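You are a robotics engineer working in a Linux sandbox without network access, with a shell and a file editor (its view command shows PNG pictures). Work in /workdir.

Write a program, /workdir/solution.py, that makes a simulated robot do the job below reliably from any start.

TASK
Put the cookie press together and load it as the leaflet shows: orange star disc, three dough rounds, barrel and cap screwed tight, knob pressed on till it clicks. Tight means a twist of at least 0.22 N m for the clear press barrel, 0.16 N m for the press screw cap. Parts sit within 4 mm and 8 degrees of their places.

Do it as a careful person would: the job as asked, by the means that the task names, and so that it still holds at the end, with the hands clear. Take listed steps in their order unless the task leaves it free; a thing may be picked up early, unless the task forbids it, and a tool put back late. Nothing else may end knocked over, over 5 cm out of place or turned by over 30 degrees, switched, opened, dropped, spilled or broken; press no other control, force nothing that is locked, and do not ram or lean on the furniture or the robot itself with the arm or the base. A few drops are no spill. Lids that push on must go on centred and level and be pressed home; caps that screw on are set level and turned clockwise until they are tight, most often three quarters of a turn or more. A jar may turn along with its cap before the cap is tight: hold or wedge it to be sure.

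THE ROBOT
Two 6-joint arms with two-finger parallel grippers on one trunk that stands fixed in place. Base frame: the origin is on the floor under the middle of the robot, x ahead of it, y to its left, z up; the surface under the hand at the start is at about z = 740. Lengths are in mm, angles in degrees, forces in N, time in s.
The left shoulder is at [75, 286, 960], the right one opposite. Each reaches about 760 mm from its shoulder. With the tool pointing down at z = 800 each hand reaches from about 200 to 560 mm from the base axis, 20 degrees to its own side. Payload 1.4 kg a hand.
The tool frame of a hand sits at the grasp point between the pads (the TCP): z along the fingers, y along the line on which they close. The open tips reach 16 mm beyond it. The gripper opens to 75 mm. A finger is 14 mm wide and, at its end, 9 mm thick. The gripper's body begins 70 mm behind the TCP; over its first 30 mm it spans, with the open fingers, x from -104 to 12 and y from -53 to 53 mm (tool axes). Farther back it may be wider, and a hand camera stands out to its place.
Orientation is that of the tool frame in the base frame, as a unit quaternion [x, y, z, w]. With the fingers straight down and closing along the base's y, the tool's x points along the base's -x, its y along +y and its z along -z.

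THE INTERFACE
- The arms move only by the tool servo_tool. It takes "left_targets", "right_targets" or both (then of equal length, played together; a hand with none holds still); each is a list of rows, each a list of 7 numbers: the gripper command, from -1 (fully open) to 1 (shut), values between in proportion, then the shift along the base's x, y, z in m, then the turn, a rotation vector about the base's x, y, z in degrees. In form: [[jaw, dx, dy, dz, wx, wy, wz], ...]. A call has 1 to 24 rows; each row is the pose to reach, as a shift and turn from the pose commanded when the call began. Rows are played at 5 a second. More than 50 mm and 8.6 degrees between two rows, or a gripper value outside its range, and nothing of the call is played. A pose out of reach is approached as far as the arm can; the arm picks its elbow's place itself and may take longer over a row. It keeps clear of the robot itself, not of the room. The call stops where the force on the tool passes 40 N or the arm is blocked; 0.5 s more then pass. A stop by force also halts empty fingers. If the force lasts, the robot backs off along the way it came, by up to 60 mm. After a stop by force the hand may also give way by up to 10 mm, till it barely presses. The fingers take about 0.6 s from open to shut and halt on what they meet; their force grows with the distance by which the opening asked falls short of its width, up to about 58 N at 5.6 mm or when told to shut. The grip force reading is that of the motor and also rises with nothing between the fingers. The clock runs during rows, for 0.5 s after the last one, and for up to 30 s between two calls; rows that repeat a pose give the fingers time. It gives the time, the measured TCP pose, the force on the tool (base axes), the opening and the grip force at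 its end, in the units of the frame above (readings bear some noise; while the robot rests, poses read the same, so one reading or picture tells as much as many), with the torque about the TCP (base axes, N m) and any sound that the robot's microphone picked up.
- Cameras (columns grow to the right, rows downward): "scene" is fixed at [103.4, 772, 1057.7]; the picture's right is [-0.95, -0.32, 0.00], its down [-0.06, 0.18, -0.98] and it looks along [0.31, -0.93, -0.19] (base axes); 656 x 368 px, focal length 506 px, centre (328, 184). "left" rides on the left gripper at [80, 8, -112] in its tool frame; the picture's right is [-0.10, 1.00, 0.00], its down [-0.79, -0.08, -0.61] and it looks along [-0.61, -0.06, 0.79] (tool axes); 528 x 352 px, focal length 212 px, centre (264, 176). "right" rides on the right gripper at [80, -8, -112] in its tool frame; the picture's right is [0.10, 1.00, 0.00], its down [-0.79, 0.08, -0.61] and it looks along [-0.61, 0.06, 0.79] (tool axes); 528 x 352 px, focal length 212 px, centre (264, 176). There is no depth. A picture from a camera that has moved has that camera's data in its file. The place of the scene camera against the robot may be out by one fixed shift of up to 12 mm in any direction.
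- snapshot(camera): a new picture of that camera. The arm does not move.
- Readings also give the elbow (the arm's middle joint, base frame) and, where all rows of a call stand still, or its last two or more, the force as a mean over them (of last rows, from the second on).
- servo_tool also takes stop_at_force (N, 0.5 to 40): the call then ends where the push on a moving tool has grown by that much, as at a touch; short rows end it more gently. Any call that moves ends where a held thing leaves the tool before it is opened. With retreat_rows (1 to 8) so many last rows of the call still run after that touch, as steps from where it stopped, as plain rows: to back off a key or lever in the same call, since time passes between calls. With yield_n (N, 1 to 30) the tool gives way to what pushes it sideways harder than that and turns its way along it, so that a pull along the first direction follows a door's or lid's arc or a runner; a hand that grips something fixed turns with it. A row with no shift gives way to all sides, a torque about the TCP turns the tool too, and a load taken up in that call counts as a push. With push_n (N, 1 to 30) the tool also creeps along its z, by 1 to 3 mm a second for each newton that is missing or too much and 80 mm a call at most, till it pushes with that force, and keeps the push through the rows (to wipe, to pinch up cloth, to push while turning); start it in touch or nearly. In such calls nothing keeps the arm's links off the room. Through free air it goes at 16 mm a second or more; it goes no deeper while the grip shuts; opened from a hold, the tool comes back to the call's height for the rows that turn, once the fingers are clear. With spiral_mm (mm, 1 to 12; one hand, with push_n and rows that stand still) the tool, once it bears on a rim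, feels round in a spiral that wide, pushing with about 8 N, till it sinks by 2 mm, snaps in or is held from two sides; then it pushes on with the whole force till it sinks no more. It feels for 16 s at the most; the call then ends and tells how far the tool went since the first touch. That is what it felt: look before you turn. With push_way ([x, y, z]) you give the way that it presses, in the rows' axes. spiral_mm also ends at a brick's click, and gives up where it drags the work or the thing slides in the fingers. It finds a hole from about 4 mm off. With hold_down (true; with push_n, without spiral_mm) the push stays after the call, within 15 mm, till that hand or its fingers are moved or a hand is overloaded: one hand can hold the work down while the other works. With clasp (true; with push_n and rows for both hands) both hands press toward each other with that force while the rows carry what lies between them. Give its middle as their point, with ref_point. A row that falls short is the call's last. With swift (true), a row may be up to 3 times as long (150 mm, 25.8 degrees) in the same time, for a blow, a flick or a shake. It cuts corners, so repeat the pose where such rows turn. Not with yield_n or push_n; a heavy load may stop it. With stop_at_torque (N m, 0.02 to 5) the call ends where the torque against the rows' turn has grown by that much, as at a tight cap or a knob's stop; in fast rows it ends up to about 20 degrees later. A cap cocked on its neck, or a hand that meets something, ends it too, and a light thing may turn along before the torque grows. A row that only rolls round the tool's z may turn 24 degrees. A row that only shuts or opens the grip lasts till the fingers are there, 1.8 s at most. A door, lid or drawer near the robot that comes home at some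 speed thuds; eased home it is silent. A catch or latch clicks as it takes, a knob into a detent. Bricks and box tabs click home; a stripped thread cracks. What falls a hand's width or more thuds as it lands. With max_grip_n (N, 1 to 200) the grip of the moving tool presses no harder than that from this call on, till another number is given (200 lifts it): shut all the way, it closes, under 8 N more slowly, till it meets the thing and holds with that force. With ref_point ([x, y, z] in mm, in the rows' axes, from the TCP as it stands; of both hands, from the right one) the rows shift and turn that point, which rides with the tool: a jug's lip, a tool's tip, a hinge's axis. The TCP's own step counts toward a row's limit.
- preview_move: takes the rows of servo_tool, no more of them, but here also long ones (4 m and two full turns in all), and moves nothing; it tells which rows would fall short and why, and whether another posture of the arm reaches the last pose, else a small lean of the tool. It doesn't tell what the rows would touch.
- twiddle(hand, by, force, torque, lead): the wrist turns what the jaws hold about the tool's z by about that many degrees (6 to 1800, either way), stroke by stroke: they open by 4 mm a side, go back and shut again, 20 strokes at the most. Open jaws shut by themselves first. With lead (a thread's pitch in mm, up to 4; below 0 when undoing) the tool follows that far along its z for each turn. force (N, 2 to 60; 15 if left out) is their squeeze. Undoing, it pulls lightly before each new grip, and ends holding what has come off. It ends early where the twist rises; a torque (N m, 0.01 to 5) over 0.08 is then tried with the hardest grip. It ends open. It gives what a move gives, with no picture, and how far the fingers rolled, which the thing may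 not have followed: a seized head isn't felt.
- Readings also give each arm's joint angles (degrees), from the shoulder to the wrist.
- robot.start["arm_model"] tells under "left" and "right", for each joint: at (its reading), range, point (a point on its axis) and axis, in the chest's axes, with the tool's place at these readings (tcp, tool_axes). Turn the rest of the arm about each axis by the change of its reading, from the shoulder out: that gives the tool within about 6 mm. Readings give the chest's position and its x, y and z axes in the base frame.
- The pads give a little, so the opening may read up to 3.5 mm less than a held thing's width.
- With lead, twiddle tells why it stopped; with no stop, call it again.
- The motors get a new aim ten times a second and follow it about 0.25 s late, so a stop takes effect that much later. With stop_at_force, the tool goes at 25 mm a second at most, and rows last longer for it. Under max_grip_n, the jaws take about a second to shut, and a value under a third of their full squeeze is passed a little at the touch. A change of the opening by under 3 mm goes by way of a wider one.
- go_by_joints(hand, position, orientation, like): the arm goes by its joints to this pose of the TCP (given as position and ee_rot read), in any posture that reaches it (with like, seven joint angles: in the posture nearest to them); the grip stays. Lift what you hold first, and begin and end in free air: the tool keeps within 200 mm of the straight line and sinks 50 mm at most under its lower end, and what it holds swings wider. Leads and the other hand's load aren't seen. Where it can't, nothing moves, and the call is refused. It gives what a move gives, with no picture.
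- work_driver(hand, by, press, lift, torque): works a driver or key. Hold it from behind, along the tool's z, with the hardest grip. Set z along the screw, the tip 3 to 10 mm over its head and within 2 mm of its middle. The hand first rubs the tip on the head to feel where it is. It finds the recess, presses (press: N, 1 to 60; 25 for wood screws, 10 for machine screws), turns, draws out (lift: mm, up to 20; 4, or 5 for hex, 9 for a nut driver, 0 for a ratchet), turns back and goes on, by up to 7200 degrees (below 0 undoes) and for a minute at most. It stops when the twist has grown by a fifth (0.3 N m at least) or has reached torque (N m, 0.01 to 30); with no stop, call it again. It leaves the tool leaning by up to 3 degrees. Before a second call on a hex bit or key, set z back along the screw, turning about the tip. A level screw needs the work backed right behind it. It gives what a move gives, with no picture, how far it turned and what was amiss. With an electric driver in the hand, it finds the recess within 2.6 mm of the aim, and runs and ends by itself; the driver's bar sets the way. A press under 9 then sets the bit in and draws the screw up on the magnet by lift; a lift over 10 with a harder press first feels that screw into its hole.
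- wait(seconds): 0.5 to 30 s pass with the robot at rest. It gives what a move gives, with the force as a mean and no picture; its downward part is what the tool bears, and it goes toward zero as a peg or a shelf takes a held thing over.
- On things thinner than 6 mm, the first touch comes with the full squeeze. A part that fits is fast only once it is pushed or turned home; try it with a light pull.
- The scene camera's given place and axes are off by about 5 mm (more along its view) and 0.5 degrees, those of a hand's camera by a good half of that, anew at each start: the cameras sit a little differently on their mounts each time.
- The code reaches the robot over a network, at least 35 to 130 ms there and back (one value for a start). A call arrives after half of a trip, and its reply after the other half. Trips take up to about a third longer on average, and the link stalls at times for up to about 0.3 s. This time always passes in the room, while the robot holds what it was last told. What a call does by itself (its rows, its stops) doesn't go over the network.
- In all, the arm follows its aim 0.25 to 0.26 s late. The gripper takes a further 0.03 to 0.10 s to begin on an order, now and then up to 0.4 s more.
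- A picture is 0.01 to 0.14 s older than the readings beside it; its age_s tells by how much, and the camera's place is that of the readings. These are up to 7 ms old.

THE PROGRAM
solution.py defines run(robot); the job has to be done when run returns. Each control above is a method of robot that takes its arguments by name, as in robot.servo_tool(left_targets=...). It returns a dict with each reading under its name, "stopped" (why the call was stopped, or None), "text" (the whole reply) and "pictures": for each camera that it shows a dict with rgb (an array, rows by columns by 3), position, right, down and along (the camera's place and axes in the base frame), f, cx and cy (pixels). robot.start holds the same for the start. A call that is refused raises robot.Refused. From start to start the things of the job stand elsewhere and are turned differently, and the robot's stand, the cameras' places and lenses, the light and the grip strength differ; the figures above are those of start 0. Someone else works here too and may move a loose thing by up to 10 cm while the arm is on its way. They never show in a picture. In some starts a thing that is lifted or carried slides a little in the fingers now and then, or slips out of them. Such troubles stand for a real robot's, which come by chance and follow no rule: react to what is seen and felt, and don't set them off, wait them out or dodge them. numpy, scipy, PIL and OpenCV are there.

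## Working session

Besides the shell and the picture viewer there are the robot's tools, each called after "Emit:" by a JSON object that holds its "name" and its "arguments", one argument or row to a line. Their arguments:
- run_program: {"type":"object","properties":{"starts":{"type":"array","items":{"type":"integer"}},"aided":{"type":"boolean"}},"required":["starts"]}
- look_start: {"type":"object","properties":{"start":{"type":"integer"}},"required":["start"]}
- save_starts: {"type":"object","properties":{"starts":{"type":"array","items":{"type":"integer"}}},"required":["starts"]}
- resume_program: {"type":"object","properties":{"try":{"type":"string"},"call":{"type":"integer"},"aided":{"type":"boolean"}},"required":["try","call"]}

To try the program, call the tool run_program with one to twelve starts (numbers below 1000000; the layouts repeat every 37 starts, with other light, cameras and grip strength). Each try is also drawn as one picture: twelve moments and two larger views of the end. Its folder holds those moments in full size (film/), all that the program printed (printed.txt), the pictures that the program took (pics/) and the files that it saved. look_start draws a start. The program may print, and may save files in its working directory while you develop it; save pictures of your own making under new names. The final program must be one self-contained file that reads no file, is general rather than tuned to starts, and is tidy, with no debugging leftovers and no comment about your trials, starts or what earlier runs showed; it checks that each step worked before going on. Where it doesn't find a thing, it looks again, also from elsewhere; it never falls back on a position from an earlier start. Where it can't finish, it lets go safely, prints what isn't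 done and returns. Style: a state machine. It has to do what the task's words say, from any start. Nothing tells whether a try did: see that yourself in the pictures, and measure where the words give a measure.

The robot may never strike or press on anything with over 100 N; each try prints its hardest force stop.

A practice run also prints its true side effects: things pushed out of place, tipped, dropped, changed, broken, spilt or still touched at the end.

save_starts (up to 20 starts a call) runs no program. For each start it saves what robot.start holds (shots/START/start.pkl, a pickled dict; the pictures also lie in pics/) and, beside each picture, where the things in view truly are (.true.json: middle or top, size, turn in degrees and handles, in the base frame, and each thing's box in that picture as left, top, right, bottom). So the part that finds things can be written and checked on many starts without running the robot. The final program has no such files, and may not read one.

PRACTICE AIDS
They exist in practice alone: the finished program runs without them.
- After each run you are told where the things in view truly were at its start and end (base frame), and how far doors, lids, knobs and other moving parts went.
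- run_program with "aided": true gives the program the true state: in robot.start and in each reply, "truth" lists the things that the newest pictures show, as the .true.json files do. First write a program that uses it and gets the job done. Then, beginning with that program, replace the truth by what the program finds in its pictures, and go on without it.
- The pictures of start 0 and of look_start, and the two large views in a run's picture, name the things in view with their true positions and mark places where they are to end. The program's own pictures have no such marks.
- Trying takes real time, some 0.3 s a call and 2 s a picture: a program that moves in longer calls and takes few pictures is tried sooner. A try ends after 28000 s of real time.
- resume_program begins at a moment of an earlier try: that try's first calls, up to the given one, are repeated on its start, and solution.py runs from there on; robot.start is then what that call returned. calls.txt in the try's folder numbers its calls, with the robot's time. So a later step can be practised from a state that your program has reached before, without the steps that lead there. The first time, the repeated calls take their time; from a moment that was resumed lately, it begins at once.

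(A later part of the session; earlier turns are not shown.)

```bash
cd /workdir; cat dev/harness.py; cat dev/stub.py; cat dev/build.sh; wc -l src/*
```

```text
import sys,time,pickle,copy,functools,traceback; sys.path.insert(0,'/workdir/dev')
import press as P
from press import *
np.set_printoptions(precision=1,suppress=True,linewidth=200)
NAMES={'orange disc':'orange','blue disc':'blue cl','yellow disc':'yellow fl','cocoa round':'cocoa','vanilla round':'vanilla','knob':'press knob','cap':'screw cap','ring':'foot ring','plunger':'plunger','barrel':'barrel','press':'foot ring'}
class S: n=0;t=0;truth=[];job=None;state='';recs=[];f=None;calls=[];seen=[]
def log(*a): print(f'{S.n} t{S.t:.0f}',*a,file=S.f,flush=True)
def true_of(name,near):
    T=[t for t in S.truth if NAMES[name] in t['name']]
    return min(T,key=lambda t:np.linalg.norm(np.array(t['centre'])-near)) if T else None
def show(t): return 'none' if t is None else f"{[int(x) for x in t['centre']]} y{t.get('yaw',0):.0f} T{t.get('tilt')} z{t['foot_top_z'][0]:.0f}"
class Rec:
    def __init__(s,r): s.r=r;s.start=r.start;s.Refused=r.Refused
    def __getattr__(s,n):
        def g(**k):
            o=getattr(s.r,n)(**k);S.n+=1;S.t=o.get('t',S.t)
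            if o.get('truth'): S.truth=o['truth']
            S.calls.append((S.n,S.state,n,k,{a:b for a,b in o.items() if a not in('pictures','text')}))
            if n=='servo_tool':
                S.job.link.now=o
                h='left' if 'left_targets' in k else 'right';opt={a:b for a,b in k.items() if 'targets' not in a and a!='push_way'}
                ex={a:b for a,b in o.items() if a in('heard',) or 'since' in a}
                if o['stopped'] or ex or set(opt)-{'stop_at_force'} or S.state in('insert','tighten'):
                    H=S.job.hands[h=='right'];p,R=H.pose
                    log('   .',h[0],opt,'foot' if H.load else 'tcp',H.carried.foot if H.load else p,'yaw%.0f'%bearing([R[1,1],-R[0,1]]),'F',H.reading('wrist_force'),'Tz',o[h+'_torque'][2],'w',H.width,(o['stopped'] or '')[:90],ex or '')
            return o
        return g
def slim(v):
    v=copy.copy(v);v.name=v.hand.name;v.hand=None;v.sightings=[];return v
def hook(cls,name):
    def deco(f):
        old=getattr(cls,name);new=lambda *a,**k:f(old,*a,**k);new.__name__=new.__qualname__=name;setattr(cls,name,new)
    return deco
def part_name():
    J=S.job;return (J.carrying or J.press).kind.name
@hook(World,'measure')
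def _(old,W,view,thing,*a):
    prior=thing.body;r=old(W,view,thing,*a);t=true_of(thing.kind.name,thing.body.middle)
    q=W.match(view,thing.kind,thing.body,1,W.others(thing))[1]
    S.recs.append(dict(tag='measure',n=S.n,state=S.state,done=S.job.done,kind=thing.kind,prior=prior,body=thing.body,others=W.others(thing),truth=S.truth,ok=r))
    s=''
    if view.load is not None and t:
        b=view.load.placed(view.tcp,view.tool);u=true_of(part_name(),b.middle)
        if u:
            e=(b.middle-thing.body.foot)-(np.array(u['centre'])-[*t['centre'][:2],740]);a=view.tool[:,1]
            s=f"ERR {part_name()[:3]} {view.hand.name[0]} out {e@np.cross(a,UP):.1f} side {e@a:.1f} z {e[2]:.1f} pitch {pitch_of(view.load):.0f} T{u['tilt']}"
    log('  measure',thing.kind.name,r,'q%.2f'%q,thing.body.foot,'moved',thing.body.foot-prior.foot,'true',show(t),s)
    return r
@hook(Hand,'inspect_load')
def _(old,H,*a):
    prior=H.load;v=old(H,*a);b=H.load
    S.recs.append(dict(tag='load',n=S.n,state=S.state,done=S.job.done,prior=prior,body=b,truth=S.truth))
    if b is not prior: log('  LOAD',b.foot,'d',b.middle-prior.middle,'pitch %.1f d%.1f'%(pitch_of(b),pitch_of(b)-pitch_of(prior)),'w',H.width,'true',show(true_of(part_name(),H.carried.middle)))
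    return v
@hook(Hand,'look')
def _(old,H):
    v=old(H);S.seen.append((dict(tag='look',n=S.n,state=S.state,done=S.job.done,truth=S.truth,press=S.job.press and (S.job.press.kind,S.job.press.body)),v,v.load))
    return v
@hook(Hand,'settle')
def _(old,H,tcp,axes,**k):
    n=S.n;e=H.pose[0]-tcp;r=old(H,tcp,axes,**k);log('  settle',e,'->',H.pose[0]-tcp,S.n-n,'calls');return r
@hook(Hand,'sink')
def _(old,H,*a,**k):
    r=old(H,*a,**k)
    if H.load: log('  SUNK',part_name(),'to %.1f'%(H.carried.foot[2]-740),'want',S.job.step.release if S.state=='insert' else 0)
    return r
@hook(World,'trace')
def _(old,W,thing,*a):
    r=old(W,thing,*a);log('  TRACE',thing.kind.name,r,thing.body.foot,'true',show(true_of(thing.kind.name,thing.body.middle)));return r
@hook(World,'resettle')
def _(old,W,thing,q,b):
    if thing.fallen:
        t=true_of(thing.kind.name,b.middle);log('  EXAMINE',thing.kind.name,'q%.2f'%q,b.middle,'T%.0f h%.0f'%(b.tilt,bearing(b.axes[:,2])),'true',show(t),'cpu %.0f'%time.process_time())
        S.seen[-1][0].update(things=[(x.kind,x.body) for x in W.things if x is not thing],kind=thing.kind,prior=thing.body,found=b)
    return old(W,thing,q,b)
@hook(View,'filling')
def _(old,v,*a):
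    r=old(v,*a);log('  filling',r and r.name);return r
STATES=[n for n in vars(Job)][list(vars(Job)).index('survey'):]
def dump(J):
    rb,J.link.robot=J.link.robot,None;rg=[(v.rgb,v.free) for v in J.world.views]
    for v in J.world.views: v.rgb=v.free=None
    pickle.dump(J,open(f'job_{S.n}.pkl','wb'));J.link.robot=rb
    for v,(a,b) in zip(J.world.views,rg): v.rgb,v.free=a,b
for name in STATES:
    if callable(getattr(Job,name)) and getattr(Job,name).__code__.co_argcount==1:
        def f(old,J,name=name):
            S.state=name
            if name!='advance': log(name.upper(),J.step.kind.name if J.done<len(STEPS) else '')
            if name in('fetch','tighten','run_down','recover','place_ring','finish'): dump(J)
            if name=='fetch' and J.done>=S.until: return None
            try: return old(J)
            except Trouble as e: log('TROUBLE',e);raise
            except Exception as e: log('TROUBLE Error',repr(e));traceback.print_exc(file=S.f);raise
        hook(Job,name)(f)
def go(robot,until=99,resume=None,state=None,n=0):
    S.f=open('log.txt','w');S.until=until;rb=Rec(robot);S.n=n
    try:
        if resume:
            J=pickle.load(open(resume,'rb'));J.link.robot=rb;J.link.now=robot.start;S.job=J;vars(J.planner).setdefault('failed',[]);J.run(getattr(J,state))
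        else: J=S.job=Job(rb);J.run()
        log('END',J.done);print('done',J.done,'t',S.t,'cpu %.0f'%time.process_time())
    except Exception: traceback.print_exc(file=S.f);S.f.flush();print(traceback.format_exc()[-600:])
    finally:
        for r,v,_ in S.seen:
            w=slim(v);w.rgb=cv2.imencode('.png',w.rgb)[1];w.free=cv2.imencode('.png',w.free)[1];S.recs.append(dict(r,view=w))
        pickle.dump((S.recs,S.calls),open('recs.pkl','wb'))
import sys; sys.path.insert(0,'/workdir/dev')
from harness import go
def run(robot): go(robot)
cd /workdir; cat src/[a-z]_*.py > dev/press.py
  144 src/a_geometry.py
  185 src/b_shapes.py
  281 src/c_vision.py
  226 src/d_world.py
  225 src/e_hands.py
  344 src/f_plan.py
  662 src/g_job.py
 2067 total
```

```bash
cd /workdir; dmesg 2>/dev/null | tail -n 20; free -m; cat /sys/fs/cgroup/memory.max /sys/fs/cgroup/memory.peak /sys/fs/cgroup/memory.events 2>/dev/null; nproc; ls -la --time-style=full-iso runs/061_start101 | head -40; ls -la --time-style=full-iso runs/061_start101/pics | tail -n 8; for d in runs/061_*; do echo $d $(stat -c %y $d/log.txt) $(cat $d/printed.txt | tail -n 1); done
```

```text
               total        used        free      shared  buff/cache   available
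Mem:            3987         240        3845          13          48        3746
Swap:              0           0           0
2
total 3744
drwxr-xr-x   4 agent agent    4096 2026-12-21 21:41:46.066463874 +0000 .
drwxr-xr-x 166 agent agent    4096 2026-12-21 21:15:45.786463874 +0000 ..
-rw-r--r--   1 agent agent    8867 1970-01-01 00:00:00.000000000 +0000 calls.txt
drwxr-xr-x   2 agent agent    4096 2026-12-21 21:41:43.290463874 +0000 film
-rw-r--r--   1 agent agent 1486111 1970-01-01 00:00:00.000000000 +0000 film.png
-rw-r--r--   1 agent agent  148185 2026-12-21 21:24:31.282463874 +0000 job_113.pkl
-rw-r--r--   1 agent agent  152527 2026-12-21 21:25:37.354463874 +0000 job_139.pkl
-rw-r--r--   1 agent agent  156489 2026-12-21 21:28:30.358463874 +0000 job_179.pkl
-rw-r--r--   1 agent agent  159568 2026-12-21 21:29:08.218463874 +0000 job_197.pkl
-rw-r--r--   1 agent agent  163597 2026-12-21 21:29:56.794463874 +0000 job_218.pkl
-rw-r--r--   1 agent agent  167384 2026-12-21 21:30:54.951009952 +0000 job_243.pkl
-rw-r--r--   1 agent agent  170696 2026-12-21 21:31:39.299300866 +0000 job_264.pkl
-rw-r--r--   1 agent agent  174513 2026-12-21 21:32:40.867753192 +0000 job_288.pkl
-rw-r--r--   1 agent agent  136890 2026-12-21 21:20:12.294463874 +0000 job_30.pkl
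-rw-r--r--   1 agent agent  178353 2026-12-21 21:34:16.698463874 +0000 job_316.pkl
-rw-r--r--   1 agent agent  182202 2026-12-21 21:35:48.282463874 +0000 job_344.pkl
-rw-r--r--   1 agent agent  186494 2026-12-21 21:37:12.855411461 +0000 job_365.pkl
-rw-r--r--   1 agent agent  140284 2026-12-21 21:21:37.674716968 +0000 job_48.pkl
-rw-r--r--   1 agent agent  143955 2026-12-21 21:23:21.076250766 +0000 job_88.pkl
-rw-r--r--   1 agent agent   20462 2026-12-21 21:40:42.438463874 +0000 log.txt
drwxr-xr-x   2 agent agent    4096 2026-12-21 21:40:43.504919833 +0000 pics
-rw-r--r--   1 agent agent       0 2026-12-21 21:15:02.966229824 +0000 printed.txt
-rw-r--r--   1 agent agent      95 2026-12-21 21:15:02.241181434 +0000 solution.py
-rw-r--r-- 1 agent agent    195 1970-01-01 00:00:00.000000000 +0000 413_left.json
-rw-r--r-- 1 agent agent 237585 1970-01-01 00:00:00.000000000 +0000 413_left.png
-rw-r--r-- 1 agent agent    193 1970-01-01 00:00:00.000000000 +0000 417_left.json
-rw-r--r-- 1 agent agent 231270 1970-01-01 00:00:00.000000000 +0000 417_left.png
-rw-r--r-- 1 agent agent    196 1970-01-01 00:00:00.000000000 +0000 421_left.json
-rw-r--r-- 1 agent agent 241453 1970-01-01 00:00:00.000000000 +0000 421_left.png
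-rw-r--r-- 1 agent agent    197 1970-01-01 00:00:00.000000000 +0000 444_left.json
-rw-r--r-- 1 agent agent 242531 1970-01-01 00:00:00.000000000 +0000 444_left.png
runs/061_start100 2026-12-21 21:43:31.270463874 +0000 done 8 t 782.6 cpu 132
runs/061_start101 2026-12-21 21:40:42.438463874 +0000
runs/061_start109 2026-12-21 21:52:26.614463874 +0000 done 8 t 1102.0 cpu 386
runs/061_start120 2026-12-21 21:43:01.966463874 +0000 done 8 t 818.3 cpu 119
runs/061_start121 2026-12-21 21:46:57.016155413 +0000 done 8 t 887.7 cpu 140
runs/061_start122 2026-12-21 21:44:19.306463874 +0000 done 8 t 869.1 cpu 136
runs/061_start123 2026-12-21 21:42:58.910463874 +0000 done 8 t 773.2 cpu 117
runs/061_start124 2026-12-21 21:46:53.818463874 +0000 done 8 t 882.3 cpu 128
runs/061_start125 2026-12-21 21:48:14.146463874 +0000 done 8 t 923.9 cpu 143
runs/061_start126 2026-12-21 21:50:51.254463874 +0000 done 8 t 1007.1 cpu 180
runs/061_start127 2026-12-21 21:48:58.866463874 +0000 done 8 t 937.1 cpu 177
runs/061_start128 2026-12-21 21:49:20.098463874 +0000 done 8 t 1010.1 cpu 192
```

```bash
cd /workdir; cat src/a_geometry.py src/b_shapes.py
```

```text
"""Put the cookie press together and load it, with two arms and their hand cameras.

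Lengths are in mm and angles in degrees. A pose is a point and a matrix whose columns are the
tool's axes. The arms' readings are somewhat off, so the program fits their errors to the parts
it sees, and lines each carried part up with the press in one and the same picture.
"""
import contextlib
import copy
import itertools
import math
from collections import Counter
from typing import NamedTuple

import cv2
import numpy as np
from scipy.spatial.transform import Rotation

TABLE = 740.0
AHEAD, LEFT, UP = np.eye(3)
DOWN = np.diag([-1.0, 1.0, -1.0])


class Trouble(Exception):
    """A step did not work out."""


# ---------------------------------------------------------------- geometry

def turn(vector):
    """The rotation matrix of a rotation vector."""
    x, y, z = (math.radians(v) for v in vector)
    angle = math.sqrt(x * x + y * y + z * z) + 1e-12
    cross = np.array([[0, -z, y], [z, 0, -x], [-y, x, 0]]) / angle
    return np.eye(3) + math.sin(angle) * cross + (1 - math.cos(angle)) * cross @ cross


def turn_of(matrix):
    return Rotation.from_matrix(matrix).as_rotvec(degrees=True)


def attitude(yaw, pitch=0.0):
    """Tool axes with the fingers pitched from straight down toward the direction yaw."""
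    return turn([0, 0, yaw]) @ turn([0, -pitch, 0]) @ DOWN


def bearing(vector):
    return math.degrees(math.atan2(vector[1], vector[0]))


def apart(a, b):
    """Distance as seen from above."""
    return math.hypot(a[0] - b[0], a[1] - b[1])


def about(axis, angle):
    """A rotation about x, y or z."""
    c, s = math.cos(math.radians(angle)), math.sin(math.radians(angle))
    rows = ([[1, 0, 0], [0, c, -s], [0, s, c]], [[c, 0, s], [0, 1, 0], [-s, 0, c]],
            [[c, -s, 0], [s, c, 0], [0, 0, 1]])
    return np.array(rows[axis])


class Kinematics:
    """One arm's links, and the errors that lie between its readings and its true pose.

    The errors are a shift and a lean of its base, six joint offsets and the sag of three joints.
    """

    LOW = np.array([-148.0, -88, 2, -88, 2, -118])
    HIGH = np.array([173.0, 118, 160, 88, 178, 118])
    UPPER, FORE, FORE_UP, WRIST, HAND, HAND_OUT = 264.0, 245.0, 60.0, 74.05, 166.3, 44.05
    USUAL = np.array([0.0] * 12 + [0.04, 0.05, 0.45])
    SPREAD = np.array([6, 6, 4, 0.6, 0.6, 0.1] + [0.8, 1, 1, 1.5, 1.5, 1.5] + [0.04, 0.12, 0.25])

    def __init__(self, side):
        self.side = side
        self.base = np.array([60.0, 300.0 * side, 960.0])
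        self.errors = self.USUAL.copy()

    def chain(self, q):
        """Tool point, tool axes and the places of the joints for these joint angles."""
        s = self.side
        plane = about(2, -s * q[0])
        shoulder = self.base + plane[:, 0] * 20
        elbow = shoulder + plane @ about(1, q[1])[:, 2] * self.UPPER
        fore = plane @ about(1, q[1] + q[2] - 90)
        wrist = elbow + fore @ [self.FORE, 0, self.FORE_UP]
        link = fore @ about(1, q[3])
        knuckle = wrist + link[:, 0] * self.WRIST
        axes = (link @ about(2, s * (q[4] - 90)) @ about(0, -s * q[5]))[:, ::-1] * [-1, 1, 1]
        tcp = knuckle + axes @ [self.HAND_OUT, 0, self.HAND]
        return tcp, axes, (shoulder, elbow, wrist, knuckle)

    def joints(self, tcp, axes):
        """The inverse of chain; None out of reach."""
        s = self.side
        knuckle = tcp - axes @ [self.HAND_OUT, 0, self.HAND] - self.base
        heading = bearing(knuckle)
        local = about(2, -heading) @ axes
        swing = math.degrees(math.asin(max(-1, min(1, local[1, 2]))))
        pitch = math.atan2(-local[2, 2], local[0, 2])
        out = math.hypot(knuckle[0], knuckle[1]) - 20 - self.WRIST * math.cos(pitch)
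        up = knuckle[2] + self.WRIST * math.sin(pitch)
        span, fore = math.hypot(out, up), math.hypot(self.FORE, self.FORE_UP)
        if not 60 < span < self.UPPER + fore:
            return None
        lift = math.acos((self.UPPER**2 + span**2 - fore**2) / (2 * self.UPPER * span))
        upper = math.atan2(out, up) - lift
        lower = math.atan2(self.FORE_UP, self.FORE) - math.atan2(
            up - self.UPPER * math.cos(upper), out - self.UPPER * math.sin(upper))
        rest = (about(1, math.degrees(pitch)) @ about(2, swing)).T @ local[:, 1]
        return np.array([-s * heading, math.degrees(upper), math.degrees(lower - upper) + 90,
                         math.degrees(pitch - lower), 90 + s * swing, -s * bearing(rest[1:])])

    def true_pose(self, q, errors=None):
        errors = self.errors if errors is None else errors
        _, axes, (shoulder, elbow, wrist, knuckle) = self.chain(q)
        weights = [(14.0, (shoulder + elbow) / 2), (10.0, (elbow + wrist) / 2),
                   (6.0, knuckle), (9.0, knuckle + axes[:, 2] * 75)]
        outward = (shoulder - self.base) / 20
        bent = q + errors[6:12]
        for k, joint in enumerate((shoulder, elbow, wrist)):
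            moment = sum(weight * (at - joint) for weight, at in weights[k:]) @ outward / 1000
            bent[k + 1] += errors[12 + k] * moment
        tcp, axes, _ = self.chain(bent)
        lean = turn(errors[3:6])
        return self.base + errors[:3] + lean @ (tcp - self.base), lean @ axes

    def solve(self, tcp, axes, rounds=3):
        """The joint readings at which the tool truly has this pose; None out of reach."""
        aim, aim_axes = tcp, axes
        for _ in range(rounds):
            q = self.joints(aim, aim_axes)
            if q is None:
                return None
            got, got_axes = self.true_pose(q)
            aim, aim_axes = aim + tcp - got, axes @ got_axes.T @ aim_axes
        return self.joints(aim, aim_axes)

    def slack(self, q):
        """How far the joints are from their limits."""
        return -90.0 if q is None else float(min((q - self.LOW).min(), (self.HIGH - q).min()))


# ---------------------------------------------------------------- the parts

class Shape:
    """A body of revolution, with heights counted from its foot.

    solids are tubes (inner radius, outer radius, from, to), walls the see-through tubes, and rims
    the circles (radius, height) that show as edges. When it topples, it comes to lie at one of the
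    tilts, and then shows its lower rims too, and on its side the knurl at these heights.
    """

    def __init__(self, solids, rims, walls=(), tilts=(90,), lower=(), knurl=()):
        self.solids, self.rims, self.walls = list(solids), list(rims), list(walls)
        self.tilts, self.lower, self.knurl = tilts, list(lower), knurl
        self.radius = max(tube[1] for tube in self.solids)
        self.height = max(tube[3] for tube in self.solids)

    def stacked(self, other, height):
        def raised(tubes):
            return [(a, b, low + height, high + height) for a, b, low, high in tubes]
        return Shape(self.solids + raised(other.solids),
                     self.rims + [(r, z + height) for r, z in other.rims],
                     self.walls + raised(other.walls), lower=self.lower)

    def postures(self, place):
        """Bodies that stand or lie on a place in all the ways they can."""
        for tilt in (0, *self.tilts):
            for heading in range(0, 360, 10) if tilt % 180 else (0,):
                axes = about(2, heading) @ about(1, tilt)
                yield Body(self, place - Body(self, np.zeros(3), axes).base, axes)


class Body:
    """A shape at a place."""

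    def __init__(self, shape, foot, axes=np.eye(3)):
        self.shape, self.foot, self.axes = shape, np.array(foot, float), axes

    @property
    def middle(self):
        return self.foot + self.axes[:, 2] * self.shape.height / 2

    @property
    def tilt(self):
        return math.degrees(math.acos(max(-1, min(1, self.axes[2, 2]))))

    @property
    def toppled(self):
        return self.tilt > 30

    @property
    def upturned(self):
        return self.tilt > 150

    @property
    def lying(self):
        return self.toppled and not self.upturned

    @property
    def base(self):
        """The point under its middle that is level with its lowest point."""
        lowest = min(height * self.axes[2, 2] - radius * math.sin(math.radians(self.tilt))
                     for _, radius, *ends in self.shape.solids for height in ends)
        return np.append(self.middle[:2], self.foot[2] + lowest)

    def moved(self, twist):
        """Shifted by the twist's first half and turned about the middle by its second."""
        rotation = turn(twist[3:])
        foot = self.middle + twist[:3] + rotation @ (self.foot - self.middle)
        return Body(self.shape, foot, rotation @ self.axes)

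    def placed(self, origin, axes):
        """This body, given in a frame at that pose, in the frame around it."""
        return Body(self.shape, origin + axes @ self.foot, axes @ self.axes)

    def within(self, origin, axes):
        return Body(self.shape, (self.foot - origin) @ axes, axes.T @ self.axes)

    def circle(self, radius, height, count):
        angles = np.arange(count) * 2 * np.pi / count
        outward = np.column_stack([np.cos(angles), np.sin(angles), 0 * angles])
        return self.foot + (radius * outward + height * UP) @ self.axes.T

    def columns(self):
        """Upright cylinders (x, y, radius, top) that enclose the body."""
        lean = math.sin(math.radians(self.tilt))
        points = [(self.foot + height * self.axes[:, 2], radius)
                  for _, radius, low, high in self.shape.solids for height in (low, high)[self.tilt < 6:]]
        return [(x, y, radius, z + radius * lean) for (x, y, z), radius in points]

    def hides(self, points, eye):
        start = (points - self.foot) @ self.axes
        ray = (eye - self.foot) @ self.axes - start + 1e-6
        nearest = -(start * ray)[:, :2].sum(1) / (ray[:, :2] ** 2).sum(1)
        hidden = np.zeros(len(points), bool)
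        for inner, outer, low, high in self.shape.solids:
            ends = np.sort((np.array([[low + 1], [high - 1]]) - start[:, 2]) / ray[:, 2], 0).clip(0, 1)
            along = np.vstack([ends, nearest.clip(*ends)])
            off = np.linalg.norm(start[:, :2] + along[..., None] * ray[:, :2], axis=2)
            hidden |= (ends[1] > ends[0]) & (off[2] < outer - 1) & (off[:2].max(0) > inner + 1)
        return hidden

    def contour(self, eye):
        """Points on the edges that show from the eye, and the edges' directions there."""
        axis, points, tangents = self.axes[:, 2], [], []
        x, y, _ = (eye - self.foot) @ self.axes
        for radius, height in self.shape.rims + self.shape.lower * self.toppled:
            circle = self.circle(radius, height, int(16 + 1.4 * radius))
            points.append(circle)
            tangents.append(np.cross(axis, circle - self.foot) / radius)
        for height in self.shape.knurl * self.lying:
            points.append(self.circle(self.shape.radius, height, 40))
            tangents.append(np.tile(axis, (40, 1)))
        for _, radius, low, high in self.shape.solids + self.shape.walls:
            if high - low > 8 and math.hypot(x, y) > 2 * radius:
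                heights = np.arange(low + 2.5, high - 2, 3.5)[:, None]
                for side in (-1, 1):
                    angle = math.atan2(y, x) + side * math.acos(radius / math.hypot(x, y))
                    offset = self.axes @ [radius * math.cos(angle), radius * math.sin(angle), 0]
                    points.append(self.foot + offset + heights * axis)
                    tangents.append(0 * heights + axis)
        points, tangents = np.vstack(points), np.vstack(tangents)
        shows = ~self.hides(points, eye)
        return points[shows], tangents[shows]


def _kind(name, d): return next((k for k in VIVID + PLAIN if k.name == name), None) or (lambda k: (k.__dict__.update(d), k)[1])(Kind.__new__(Kind))  # DEV
class Kind:
    """A sort of part and how it looks.

    marks are the level circles by which it is first spotted. Its colour, taken on the circle
    patch if it has one, is log(red / green), log(green / blue) and log brightness, all against
    the table's. It stands this high above the table, give or take the doubt.
    """

    def __init__(self, name, shape, marks, patch=None, colour=(0, 0, 0), shade=0.3, stands=0.0, doubt=0.2):
        self.name, self.shape, self.marks, self.patch = name, shape, marks, patch
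        self.colour = np.float32(colour)
        self.spread = np.float32([*(0.06 + 0.25 * np.abs(colour[:2])), shade])
        self.level, self.doubt = TABLE + stands, doubt
        self.levels = np.arange(TABLE, self.level + 1, 9)

    def __reduce__(self): return (_kind, (self.name, self.__dict__))  # DEV

    def likeness(self, colours):
        off = (colours - self.colour) ** 2 @ self.spread**-2
        return 1 / (1 + (off / 6) ** 2)

    def topped(self, part, height):
        """The kind that this one becomes with a part put in at that height."""
        radius, z = part.marks[0]
        marks = [(radius, z + height), RING.marks[1]] if part in (BARREL, CAP) else self.marks
        return Kind("press", self.shape.stacked(part.shape, height), marks)


DISC_SHAPE = Shape([(0, 23.5, 0, 5)], [(23.5, 4.4), (23.5, 0.4)], tilts=())
DISC, BLUE, YELLOW = (
    Kind(name, DISC_SHAPE, [(23.5, 4.4)], (20, 5), colour, stands=18, doubt=0.4)
    for name, colour in (("orange disc", (0.56, 0.7, 0.33)), ("blue disc", (-0.4, -0.47, 0)),
                         ("yellow disc", (0.15, 1.05, 0.32))))
ROUND_SHAPE = Shape([(0, 19.5, 0, 24)], [(19.4, 22.3), (19.4, 2)])
COCOA, VANILLA = (
    Kind(name, ROUND_SHAPE, [(19.3, 23)], (12, 24), colour, stands=2, doubt=4)
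    for name, colour in (("cocoa round", (0.31, 0.28, -0.67)), ("vanilla round", (0.1, 0.28, 0.32))))
KNOB = Kind("knob", Shape([(0, 11, 0, 14), (0, 18, 14, 24), (0, 14, 24, 28)],
                          [(11, 0.3), (17.6, 14), (17.7, 24), (13.7, 28)],
                          tilts=(63, 90, 180), lower=[(4.3, 0), (11, 14)]),
            [(17.7, 24)], (10, 28), (1.03, 0.11, 0.18))
CAP = Kind("cap", Shape([(24.7, 29, 0, 16), (6, 27, 12, 16)], [(28.5, 15.7), (29, 0.3), (8, 17), (6, 14.5)],
                        tilts=(90, 180), lower=[(28.5, 12), (24.7, 0.3), (22, 12), (7.4, 12)], knurl=(2, 5.5, 9)),
           [(28.5, 15.7), (7, 16)], (18, 17), (0.02, 0.04, 0), shade=0.5)
RING = Kind("ring", Shape([(24.7, 29, 0, 23), (20, 26, 0, 8)],
                          [(26.2, 24), (24.7, 22), (28.5, 23.3), (29, 0), (20, 7.7)],
                          tilts=(90, 180), lower=[(29, 7.5), (20, 0.3)], knurl=(10, 13.5, 17, 20.5)),
            [(25.5, 23), (28.5, 23.3)], (24, 24), (0.01, 0.04, -0.45), shade=0.8)
PLUNGER = Kind("plunger", Shape([(0, 20.5, 0, 10), (0, 5.5, 10, 78), (0, 4, 78, 90)],
                                [(20.4, 9.6), (20.4, 0.3), (5.5, 10), (5.5, 77.7), (3.7, 89.5)], tilts=(102,)),
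               [(20.4, 9.6)], (14, 10), (0.02, 0.04, 0.28), shade=0.15)
BARREL = Kind("barrel", Shape([(21.3, 24, 0, 13), (21.3, 24, 75, 95)],
                              [(21.6, 94.7), (23.7, 94.7), (23.8, 75), (21.3, 75), (21.2, 13),
                               (24, 13), (24, 1)], [(21.3, 24, 13, 75)]),
              [(22.5, 94.7), (21.2, 13)], (22.6, 95), (0.01, 0.03, 0.2))
VIVID = (DISC, BLUE, YELLOW, KNOB)
PLAIN = (COCOA, COCOA, VANILLA, CAP, RING, PLUNGER, BARREL)
```

```bash
cd /workdir; cat src/c_vision.py
```

```text
# ---------------------------------------------------------------- pictures

CELL = 2.5

# Tool x, distance outward from the pad, and tool z, along a finger's edges as its camera sees them.
FINGER_EDGES = ([(7.16, 1.94, 14), (8.27, 6.19, -15.04), (9.83, 19.56, -51.12), (13.19, 18.1, -58)],
                [(-7.93, 0, 13), (-36.9, 0, -30)])
FINGER_CORNERS = np.array([(7, 0, 16), (7, 3, 16), (-8, 0, 16), (-8, 3, 16), (10, 21, -51),
                           (-62, 0, -58), (13, 0, -58), (13, 21, -58)], float)
PALM_CORNERS = np.array(list(itertools.product((-60, 14), (-56, 56), (-58, -104))), float)


def on_finger(points, side, width):
    return (np.array(points, float) + [0, width / 2, 0]) * [1, side, 1]


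def edge_field(image, scale=1):
    """Edge strength from 0 to 1, as a vector at twice the angle of the edge's normal."""
    image = cv2.resize(image.astype(np.float32), None, fx=scale, fy=scale, interpolation=cv2.INTER_CUBIC)
    image = cv2.GaussianBlur(image, (0, 0), 0.55 * scale)
    gx, gy = (cv2.Sobel(image, -1, k, 1 - k, scale=scale / 8) for k in (1, 0))
    xx, yy, xy = (cv2.transform(a, np.full((1, 3), 1 / 3)) for a in (gx * gx, gy * gy, gx * gy))
    size = np.sqrt(xx + yy) + 1e-3
    norm = size * (cv2.dilate(size, np.ones((2 * scale + 1,) * 2)) + 4)
    return np.dstack([(xx - yy) / norm, 2 * xy / norm])


def sample(image, pixels):
    pixels = np.asarray(pixels, np.float32) - 0.5
    return cv2.remap(image, pixels, None, cv2.INTER_LINEAR)


def disk(radius):
    reach = int(radius / CELL)
    x, y = np.mgrid[-reach:reach + 1, -reach:reach + 1]
    return (np.hypot(x, y) <= radius / CELL).astype(np.uint8)


def annulus(radius):
    """Weights on a circle in the grid, and twice the angle round it."""
    reach = int(radius / CELL) + 2
    y, x = np.mgrid[-reach:reach + 1, -reach:reach + 1]
    weights = np.exp(-((np.hypot(x, y) - radius / CELL) / 0.7) ** 2)
    return np.float32(weights / weights.sum()), np.float32(2 * np.arctan2(y, x))


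class Grid:
    """Cells on the table, all over the work area or only round a point; rows run along x."""

    def __init__(self, around=(0, 0), reach=1000):
        self.x = np.arange(max(150, around[0] - reach), min(860, around[0] + reach), CELL, np.float32)
        self.y = np.arange(max(-400, around[1] - reach), min(440, around[1] + reach), CELL, np.float32)

    def distance_from(self, point):
        return np.sqrt((self.x[:, None] - float(point[0])) ** 2 + (self.y - float(point[1])) ** 2)

    def peak(self, values):
        """The cell with the highest value, and its place on the table."""
        row, column = np.unravel_index(values.argmax(), values.shape)
        return (row, column), np.array([self.x[row], self.y[column], TABLE], float)

    def read(self, values, points):
        rows = ((points[..., 0] - self.x[0]) / CELL).round().astype(int).clip(0, len(self.x) - 1)
        columns = ((points[..., 1] - self.y[0]) / CELL).round().astype(int).clip(0, len(self.y) - 1)
        return values[rows, columns]


def shifts(*pairs):
    """Twists that shift along each direction by its span."""
    return np.array([[*(span * np.asarray(way)), 0, 0, 0] for way, span in pairs])


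def leans(*pairs):
    return np.roll(shifts(*pairs), 3, axis=1)


def camera_pose(picture):
    return np.array(picture["position"]), np.column_stack([picture[k] for k in ("right", "down", "along")])


class View:
    """A picture of a hand camera, and where it was taken from."""

    def __init__(self, hand, picture):
        self.hand, self.rgb, self.width = hand, picture["rgb"], hand.width
        self.focal, self.centre = picture["f"], np.array([picture["cx"], picture["cy"]])
        self.load, self.white, self.sightings = hand.load, None, []
        (eye, axes), (mount, mount_axes) = camera_pose(picture), hand.told_mount
        self.q = hand.arm.joints(eye - axes @ mount_axes.T @ mount, axes @ mount_axes.T)
        self.q = hand.q if self.q is None else self.q
        self.locate()
        self.slopes = np.column_stack([self.shift_by(error) for error in np.eye(len(hand.arm.errors))])
        self.free = np.ones(self.rgb.shape[:2], np.uint8)
        for corners in [PALM_CORNERS] + [on_finger(FINGER_CORNERS, s, self.width) for s in (-1, 1)]:
            pixels = self.project(self.tcp + corners @ self.tool.T)
            cv2.fillConvexPoly(self.free, cv2.convexHull(pixels.astype(np.int32)), 0)
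        self.free = cv2.erode(self.free, np.ones((9, 9)))

    def locate(self):
        """Work out the camera's true pose by what is known of the arm's errors."""
        self.tcp, self.tool = self.hand.arm.true_pose(self.q)
        self.eye, self.axes = self.tcp + self.tool @ self.hand.eye, self.tool @ self.hand.told_mount[1]

    def shift_by(self, error):
        """How the camera shifts and turns with an error of the arm."""
        tcp, tool = self.hand.arm.true_pose(self.q, self.hand.arm.errors + 0.1 * error)
        return 10 * np.append(tcp + tool @ self.hand.eye - self.eye, turn_of(tool @ self.tool.T))

    def project(self, points):
        x, y, z = self.axes.T @ (points - self.eye).reshape(-1, 3).T
        scale = self.focal / np.maximum(z, 1)
        pixels = np.column_stack([self.centre[0] + scale * x, self.centre[1] + scale * y])
        return pixels.reshape(*points.shape[:-1], 2)

    def shows(self, points, past_fingers=False):
        """Which points lie in the picture and are not behind the gripper or its load."""
        pixels = self.project(points)
        free = np.ones_like(self.free) if past_fingers else self.free
        shown = sample(free, pixels[None])[0] > 0
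        if self.load is not None and not past_fingers:
            shown &= ~self.load.placed(self.tcp, self.tool).hides(points, self.eye)
        return shown

    def table_colour(self):
        """The median colour of the middle of the table; None if little of it shows."""
        points = np.array(list(itertools.product(range(350, 610, 8), range(-240, 240, 8), [TABLE])))
        points = points[self.shows(points)]
        if len(points) > 100:
            return np.median(sample(self.rgb, self.project(points)[None])[0], axis=0)
        return None

    def balance(self):
        """Take the table's colour for white, at this picture's brightness."""
        colour, white = self.table_colour(), self.hand.white
        self.white = white if colour is None else white * np.clip(colour[1] / white[1], 0.8, 1.25)

    def tint(self, colours):
        logs = np.log((colours + np.float32(8)) / np.float32(self.white + 8))
        red, green, blue = np.moveaxis(logs, -1, 0)
        return np.stack([red - green, green - blue, np.maximum(np.maximum(red, green), blue)], -1)

    def likeness(self, kind, body):
        """How well a body's colour agrees with its kind's, from 0 to 1; close by, the hand may shade it."""
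        if kind.patch is None:
            return 1.0
        points = body.circle(kind.patch[0], kind.patch[1] - 5 * body.toppled, 24)
        points = points[self.shows(points) & (body.toppled | ~body.hides(points, self.eye))]
        if len(points) < 6:
            return 0.0
        tint = self.tint(np.median(sample(self.rgb, self.project(points)[None])[0], axis=0))
        shadows = (0, 0.15, 0.3) if body.toppled or np.linalg.norm(body.middle - self.tcp) < 130 else (0,)
        return float(kind.likeness(tint + np.outer(shadows, (0, 0, 1))).max())

    def filling(self, body, mouth):
        """The kind whose colour shows on a body's top, down in a tube with its mouth on this point."""
        points = np.vstack([body.circle(radius, body.shape.height, 3 * radius) for radius in range(6, 19, 2)])
        crossing = points + (self.eye - points) * (mouth[2] - points[0, 2]) / (self.eye[2] - points[0, 2])
        points = points[(np.linalg.norm(crossing - mouth, axis=1) < 19) & self.shows(points)]
        if not len(points):
            return None
        tints = self.tint(sample(self.rgb, self.project(points)[None])[0])
        warmth = tints[:, 0] + tints[:, 1]
        unshaded = np.median(tints[warmth >= np.median(warmth)], axis=0) + [0, 0, 0.4]
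        return min((DISC, COCOA, VANILLA, RING), key=lambda kind: (unshaded - kind.colour) ** 2 @ [16, 16, 1])

    def overhead(self, grid, height):
        """The level at this height as if seen from above, and what shows of it."""
        corner = np.array([grid.x[0], grid.y[0], height]) - self.eye
        lens = np.array([[self.focal, 0, self.centre[0] - 0.5], [0, self.focal, self.centre[1] - 0.5], UP])
        warp = lens @ self.axes.T @ np.column_stack([CELL * LEFT, CELL * AHEAD, corner])
        image, shown = (cv2.warpPerspective(source, warp, (len(grid.y), len(grid.x)),
                                            flags=cv2.WARP_INVERSE_MAP | cv2.INTER_LINEAR)
                        for source in (self.rgb, self.free))
        rows, columns = np.ogrid[:len(grid.x), :len(grid.y)]
        shown[warp[2, 0] * columns + warp[2, 1] * rows < -warp[2, 2]] = 0
        return image, cv2.erode(shown, np.ones((3, 3))).astype(np.float32)

    def nearness(self, grid):
        """A weight that falls off for cells far from the camera."""
        return np.minimum(1, 300**2 / (grid.distance_from(self.eye) ** 2 + float(self.eye[2] - TABLE) ** 2))

    def evidence(self, kind, level, grid):
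        """A map of how much each place looks like a part of this kind, and a map of its weight."""
        score, weight, colour = 1.0, 1.0, 1.0
        for radius, height in kind.marks:
            image, shown = self.overhead(grid, level + height)
            field = edge_field(image) * shown[..., None]
            ring, angle = annulus(radius)
            share = cv2.filter2D(shown, -1, ring)
            found = (cv2.filter2D(field[..., 0], -1, ring * np.cos(angle))
                     + cv2.filter2D(field[..., 1], -1, ring * np.sin(angle)))
            score = score * cv2.dilate(found.clip(0) / np.maximum(share, 0.7), np.ones((2, 2)))
            weight = (share > 0.7) * np.float32(weight)
        if kind.patch:
            image, _ = self.overhead(grid, level + kind.patch[1])
            colour = cv2.filter2D(kind.likeness(self.tint(image)), -1, annulus(kind.patch[0])[0])
        return score ** (1 / len(kind.marks)) * colour * weight, weight * self.nearness(grid)

    def stray_edges(self, others):
        """The edge field at twice the size, and a layer that tells where the gripper and these bodies aren't."""
        free = self.free.copy()
        for body in others:
            points = np.vstack([body.circle(radius + 2, height, 16)
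                                for _, radius, *ends in body.shape.solids for height in ends])
            if ((points - self.eye) @ self.axes[:, 2]).min() > 20:
                cv2.fillConvexPoly(free, cv2.convexHull(self.project(points).astype(np.int32)), 0)
        free = np.float32(free.repeat(2, 0).repeat(2, 1))[..., None]
        return np.dstack([edge_field(self.rgb, 2) * free, free])

    def sweep(self, field, body, offsets):
        """For a body at each of these offsets, the mean strength of its edges and the share of them that shows."""
        points, tangents = body.contour(self.eye)
        way = self.project(points + 0.1 * tangents) - self.project(points)
        angle, weights = 2 * np.arctan2(way[:, 1], way[:, 0]), np.hypot(*way.T) / np.hypot(*way.T).sum()
        x, y, z = np.float32((points - self.eye) @ self.axes).T[:, None] + np.float32(offsets @ self.axes).T[..., None]
        scale, (column, row) = 2 * float(self.focal) / np.maximum(z, 1), np.float32(2 * self.centre - 0.5)
        found = cv2.remap(field, column + scale * x, row + scale * y, cv2.INTER_LINEAR)
        mix = np.column_stack([-np.cos(angle), 0 * angle, -np.sin(angle), 0 * angle, 0 * angle, 1 + 0 * angle])
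        strength, share = (found.reshape(len(offsets), -1) @ np.float32(mix * weights[:, None]).reshape(-1, 2)).T
        return strength.clip(0) / np.maximum(share, 0.7), share

    def align(self, points, tangents, motions, masked=True):
        """How much of each motion, from -1 to 1, lays these edge points best on the picture's edges.

        Also gives the mean edge strength found.
        """
        pixels = self.project(points)
        way = self.project(points + 0.1 * tangents) - pixels
        angle = 2 * np.arctan2(way[:, 1], way[:, 0])
        normals = -np.column_stack([np.cos(angle), np.sin(angle)]) / len(points)
        reach = np.array([np.abs(self.project(points + m) - pixels).max() for m in motions])
        low = np.maximum(pixels.min(0) - reach.sum() - 6, 0).astype(int)
        high = (pixels.max(0) + reach.sum() + 6).astype(int)
        crop = np.s_[low[1]:high[1], low[0]:high[0]]
        field = edge_field(self.rgb[crop], 2)
        if masked:
            field *= self.free[crop].repeat(2, 0).repeat(2, 1)[..., None]

        def scores(amounts):
            moved = np.float32(points) + np.tensordot(np.float32(amounts), np.float32(motions), 1)
            return np.tensordot(sample(field, (self.project(moved) - low) * 2), normals, 2)

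        counts = np.ceil(reach / max(0.9, (np.prod(2 * reach + 1) / 10000) ** (1 / len(reach))))
        grid = np.array(list(itertools.product(*(np.linspace(-1, 1, 2 * int(n) + 1) for n in counts))))
        best = grid[np.argmax(scores(grid) - 0.02 * (grid**2).sum(1))]
        around = np.array(list(itertools.product((0, -1, 1), repeat=len(motions)))) / counts
        for step in np.repeat([0.6, 0.3, 0.15, 0.07], 3):
            found = scores(best + step * around)
            best = best + step * around[found.argmax()]
        return best, float(found.max())

    def fit(self, body, twists, others=(), held=False):
        """Move a body, by up to these twists, till it matches the picture.

        Gives the moved body and its mean edge strength, which is 0 if too little of it shows.
        """
        for scale in (1, 0.2):
            points, tangents = body.contour(self.eye)
            shown = self.shows(points, held)
            for other in others:
                shown &= ~other.hides(points, self.eye)
            if shown.mean() < (0.3 if self.load else 0.6) or shown.sum() < 30:
                return body, 0.0
            points, tangents = points[shown], tangents[shown]
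            motions = [t[:3] + np.cross(np.radians(t[3:]), points - body.middle) for t in twists * scale]
            amounts, score = self.align(points, tangents, np.array(motions), not held)
            body = body.moved(amounts @ twists * scale)
        return body, score

    def finger_offset(self):
        """How far the fingers appear from where they are expected, in tool axes."""
        points, tangents = [], []
        for side, edge in itertools.product((-1, 1), FINGER_EDGES):
            corners = on_finger(edge, side, self.width) @ self.tool.T + self.tcp
            for a, b in zip(corners, corners[1:]):
                points += list(np.linspace(a, b, int(np.linalg.norm(b - a) / 2.5) + 2)[1:-1])
                tangents += [(b - a) / np.linalg.norm(b - a)] * (len(points) - len(tangents))
        motions = 8 * self.tool.T[:, None] * np.ones((len(points), 1))
        return 8 * self.align(np.array(points), np.array(tangents), motions, masked=False)[0]
```

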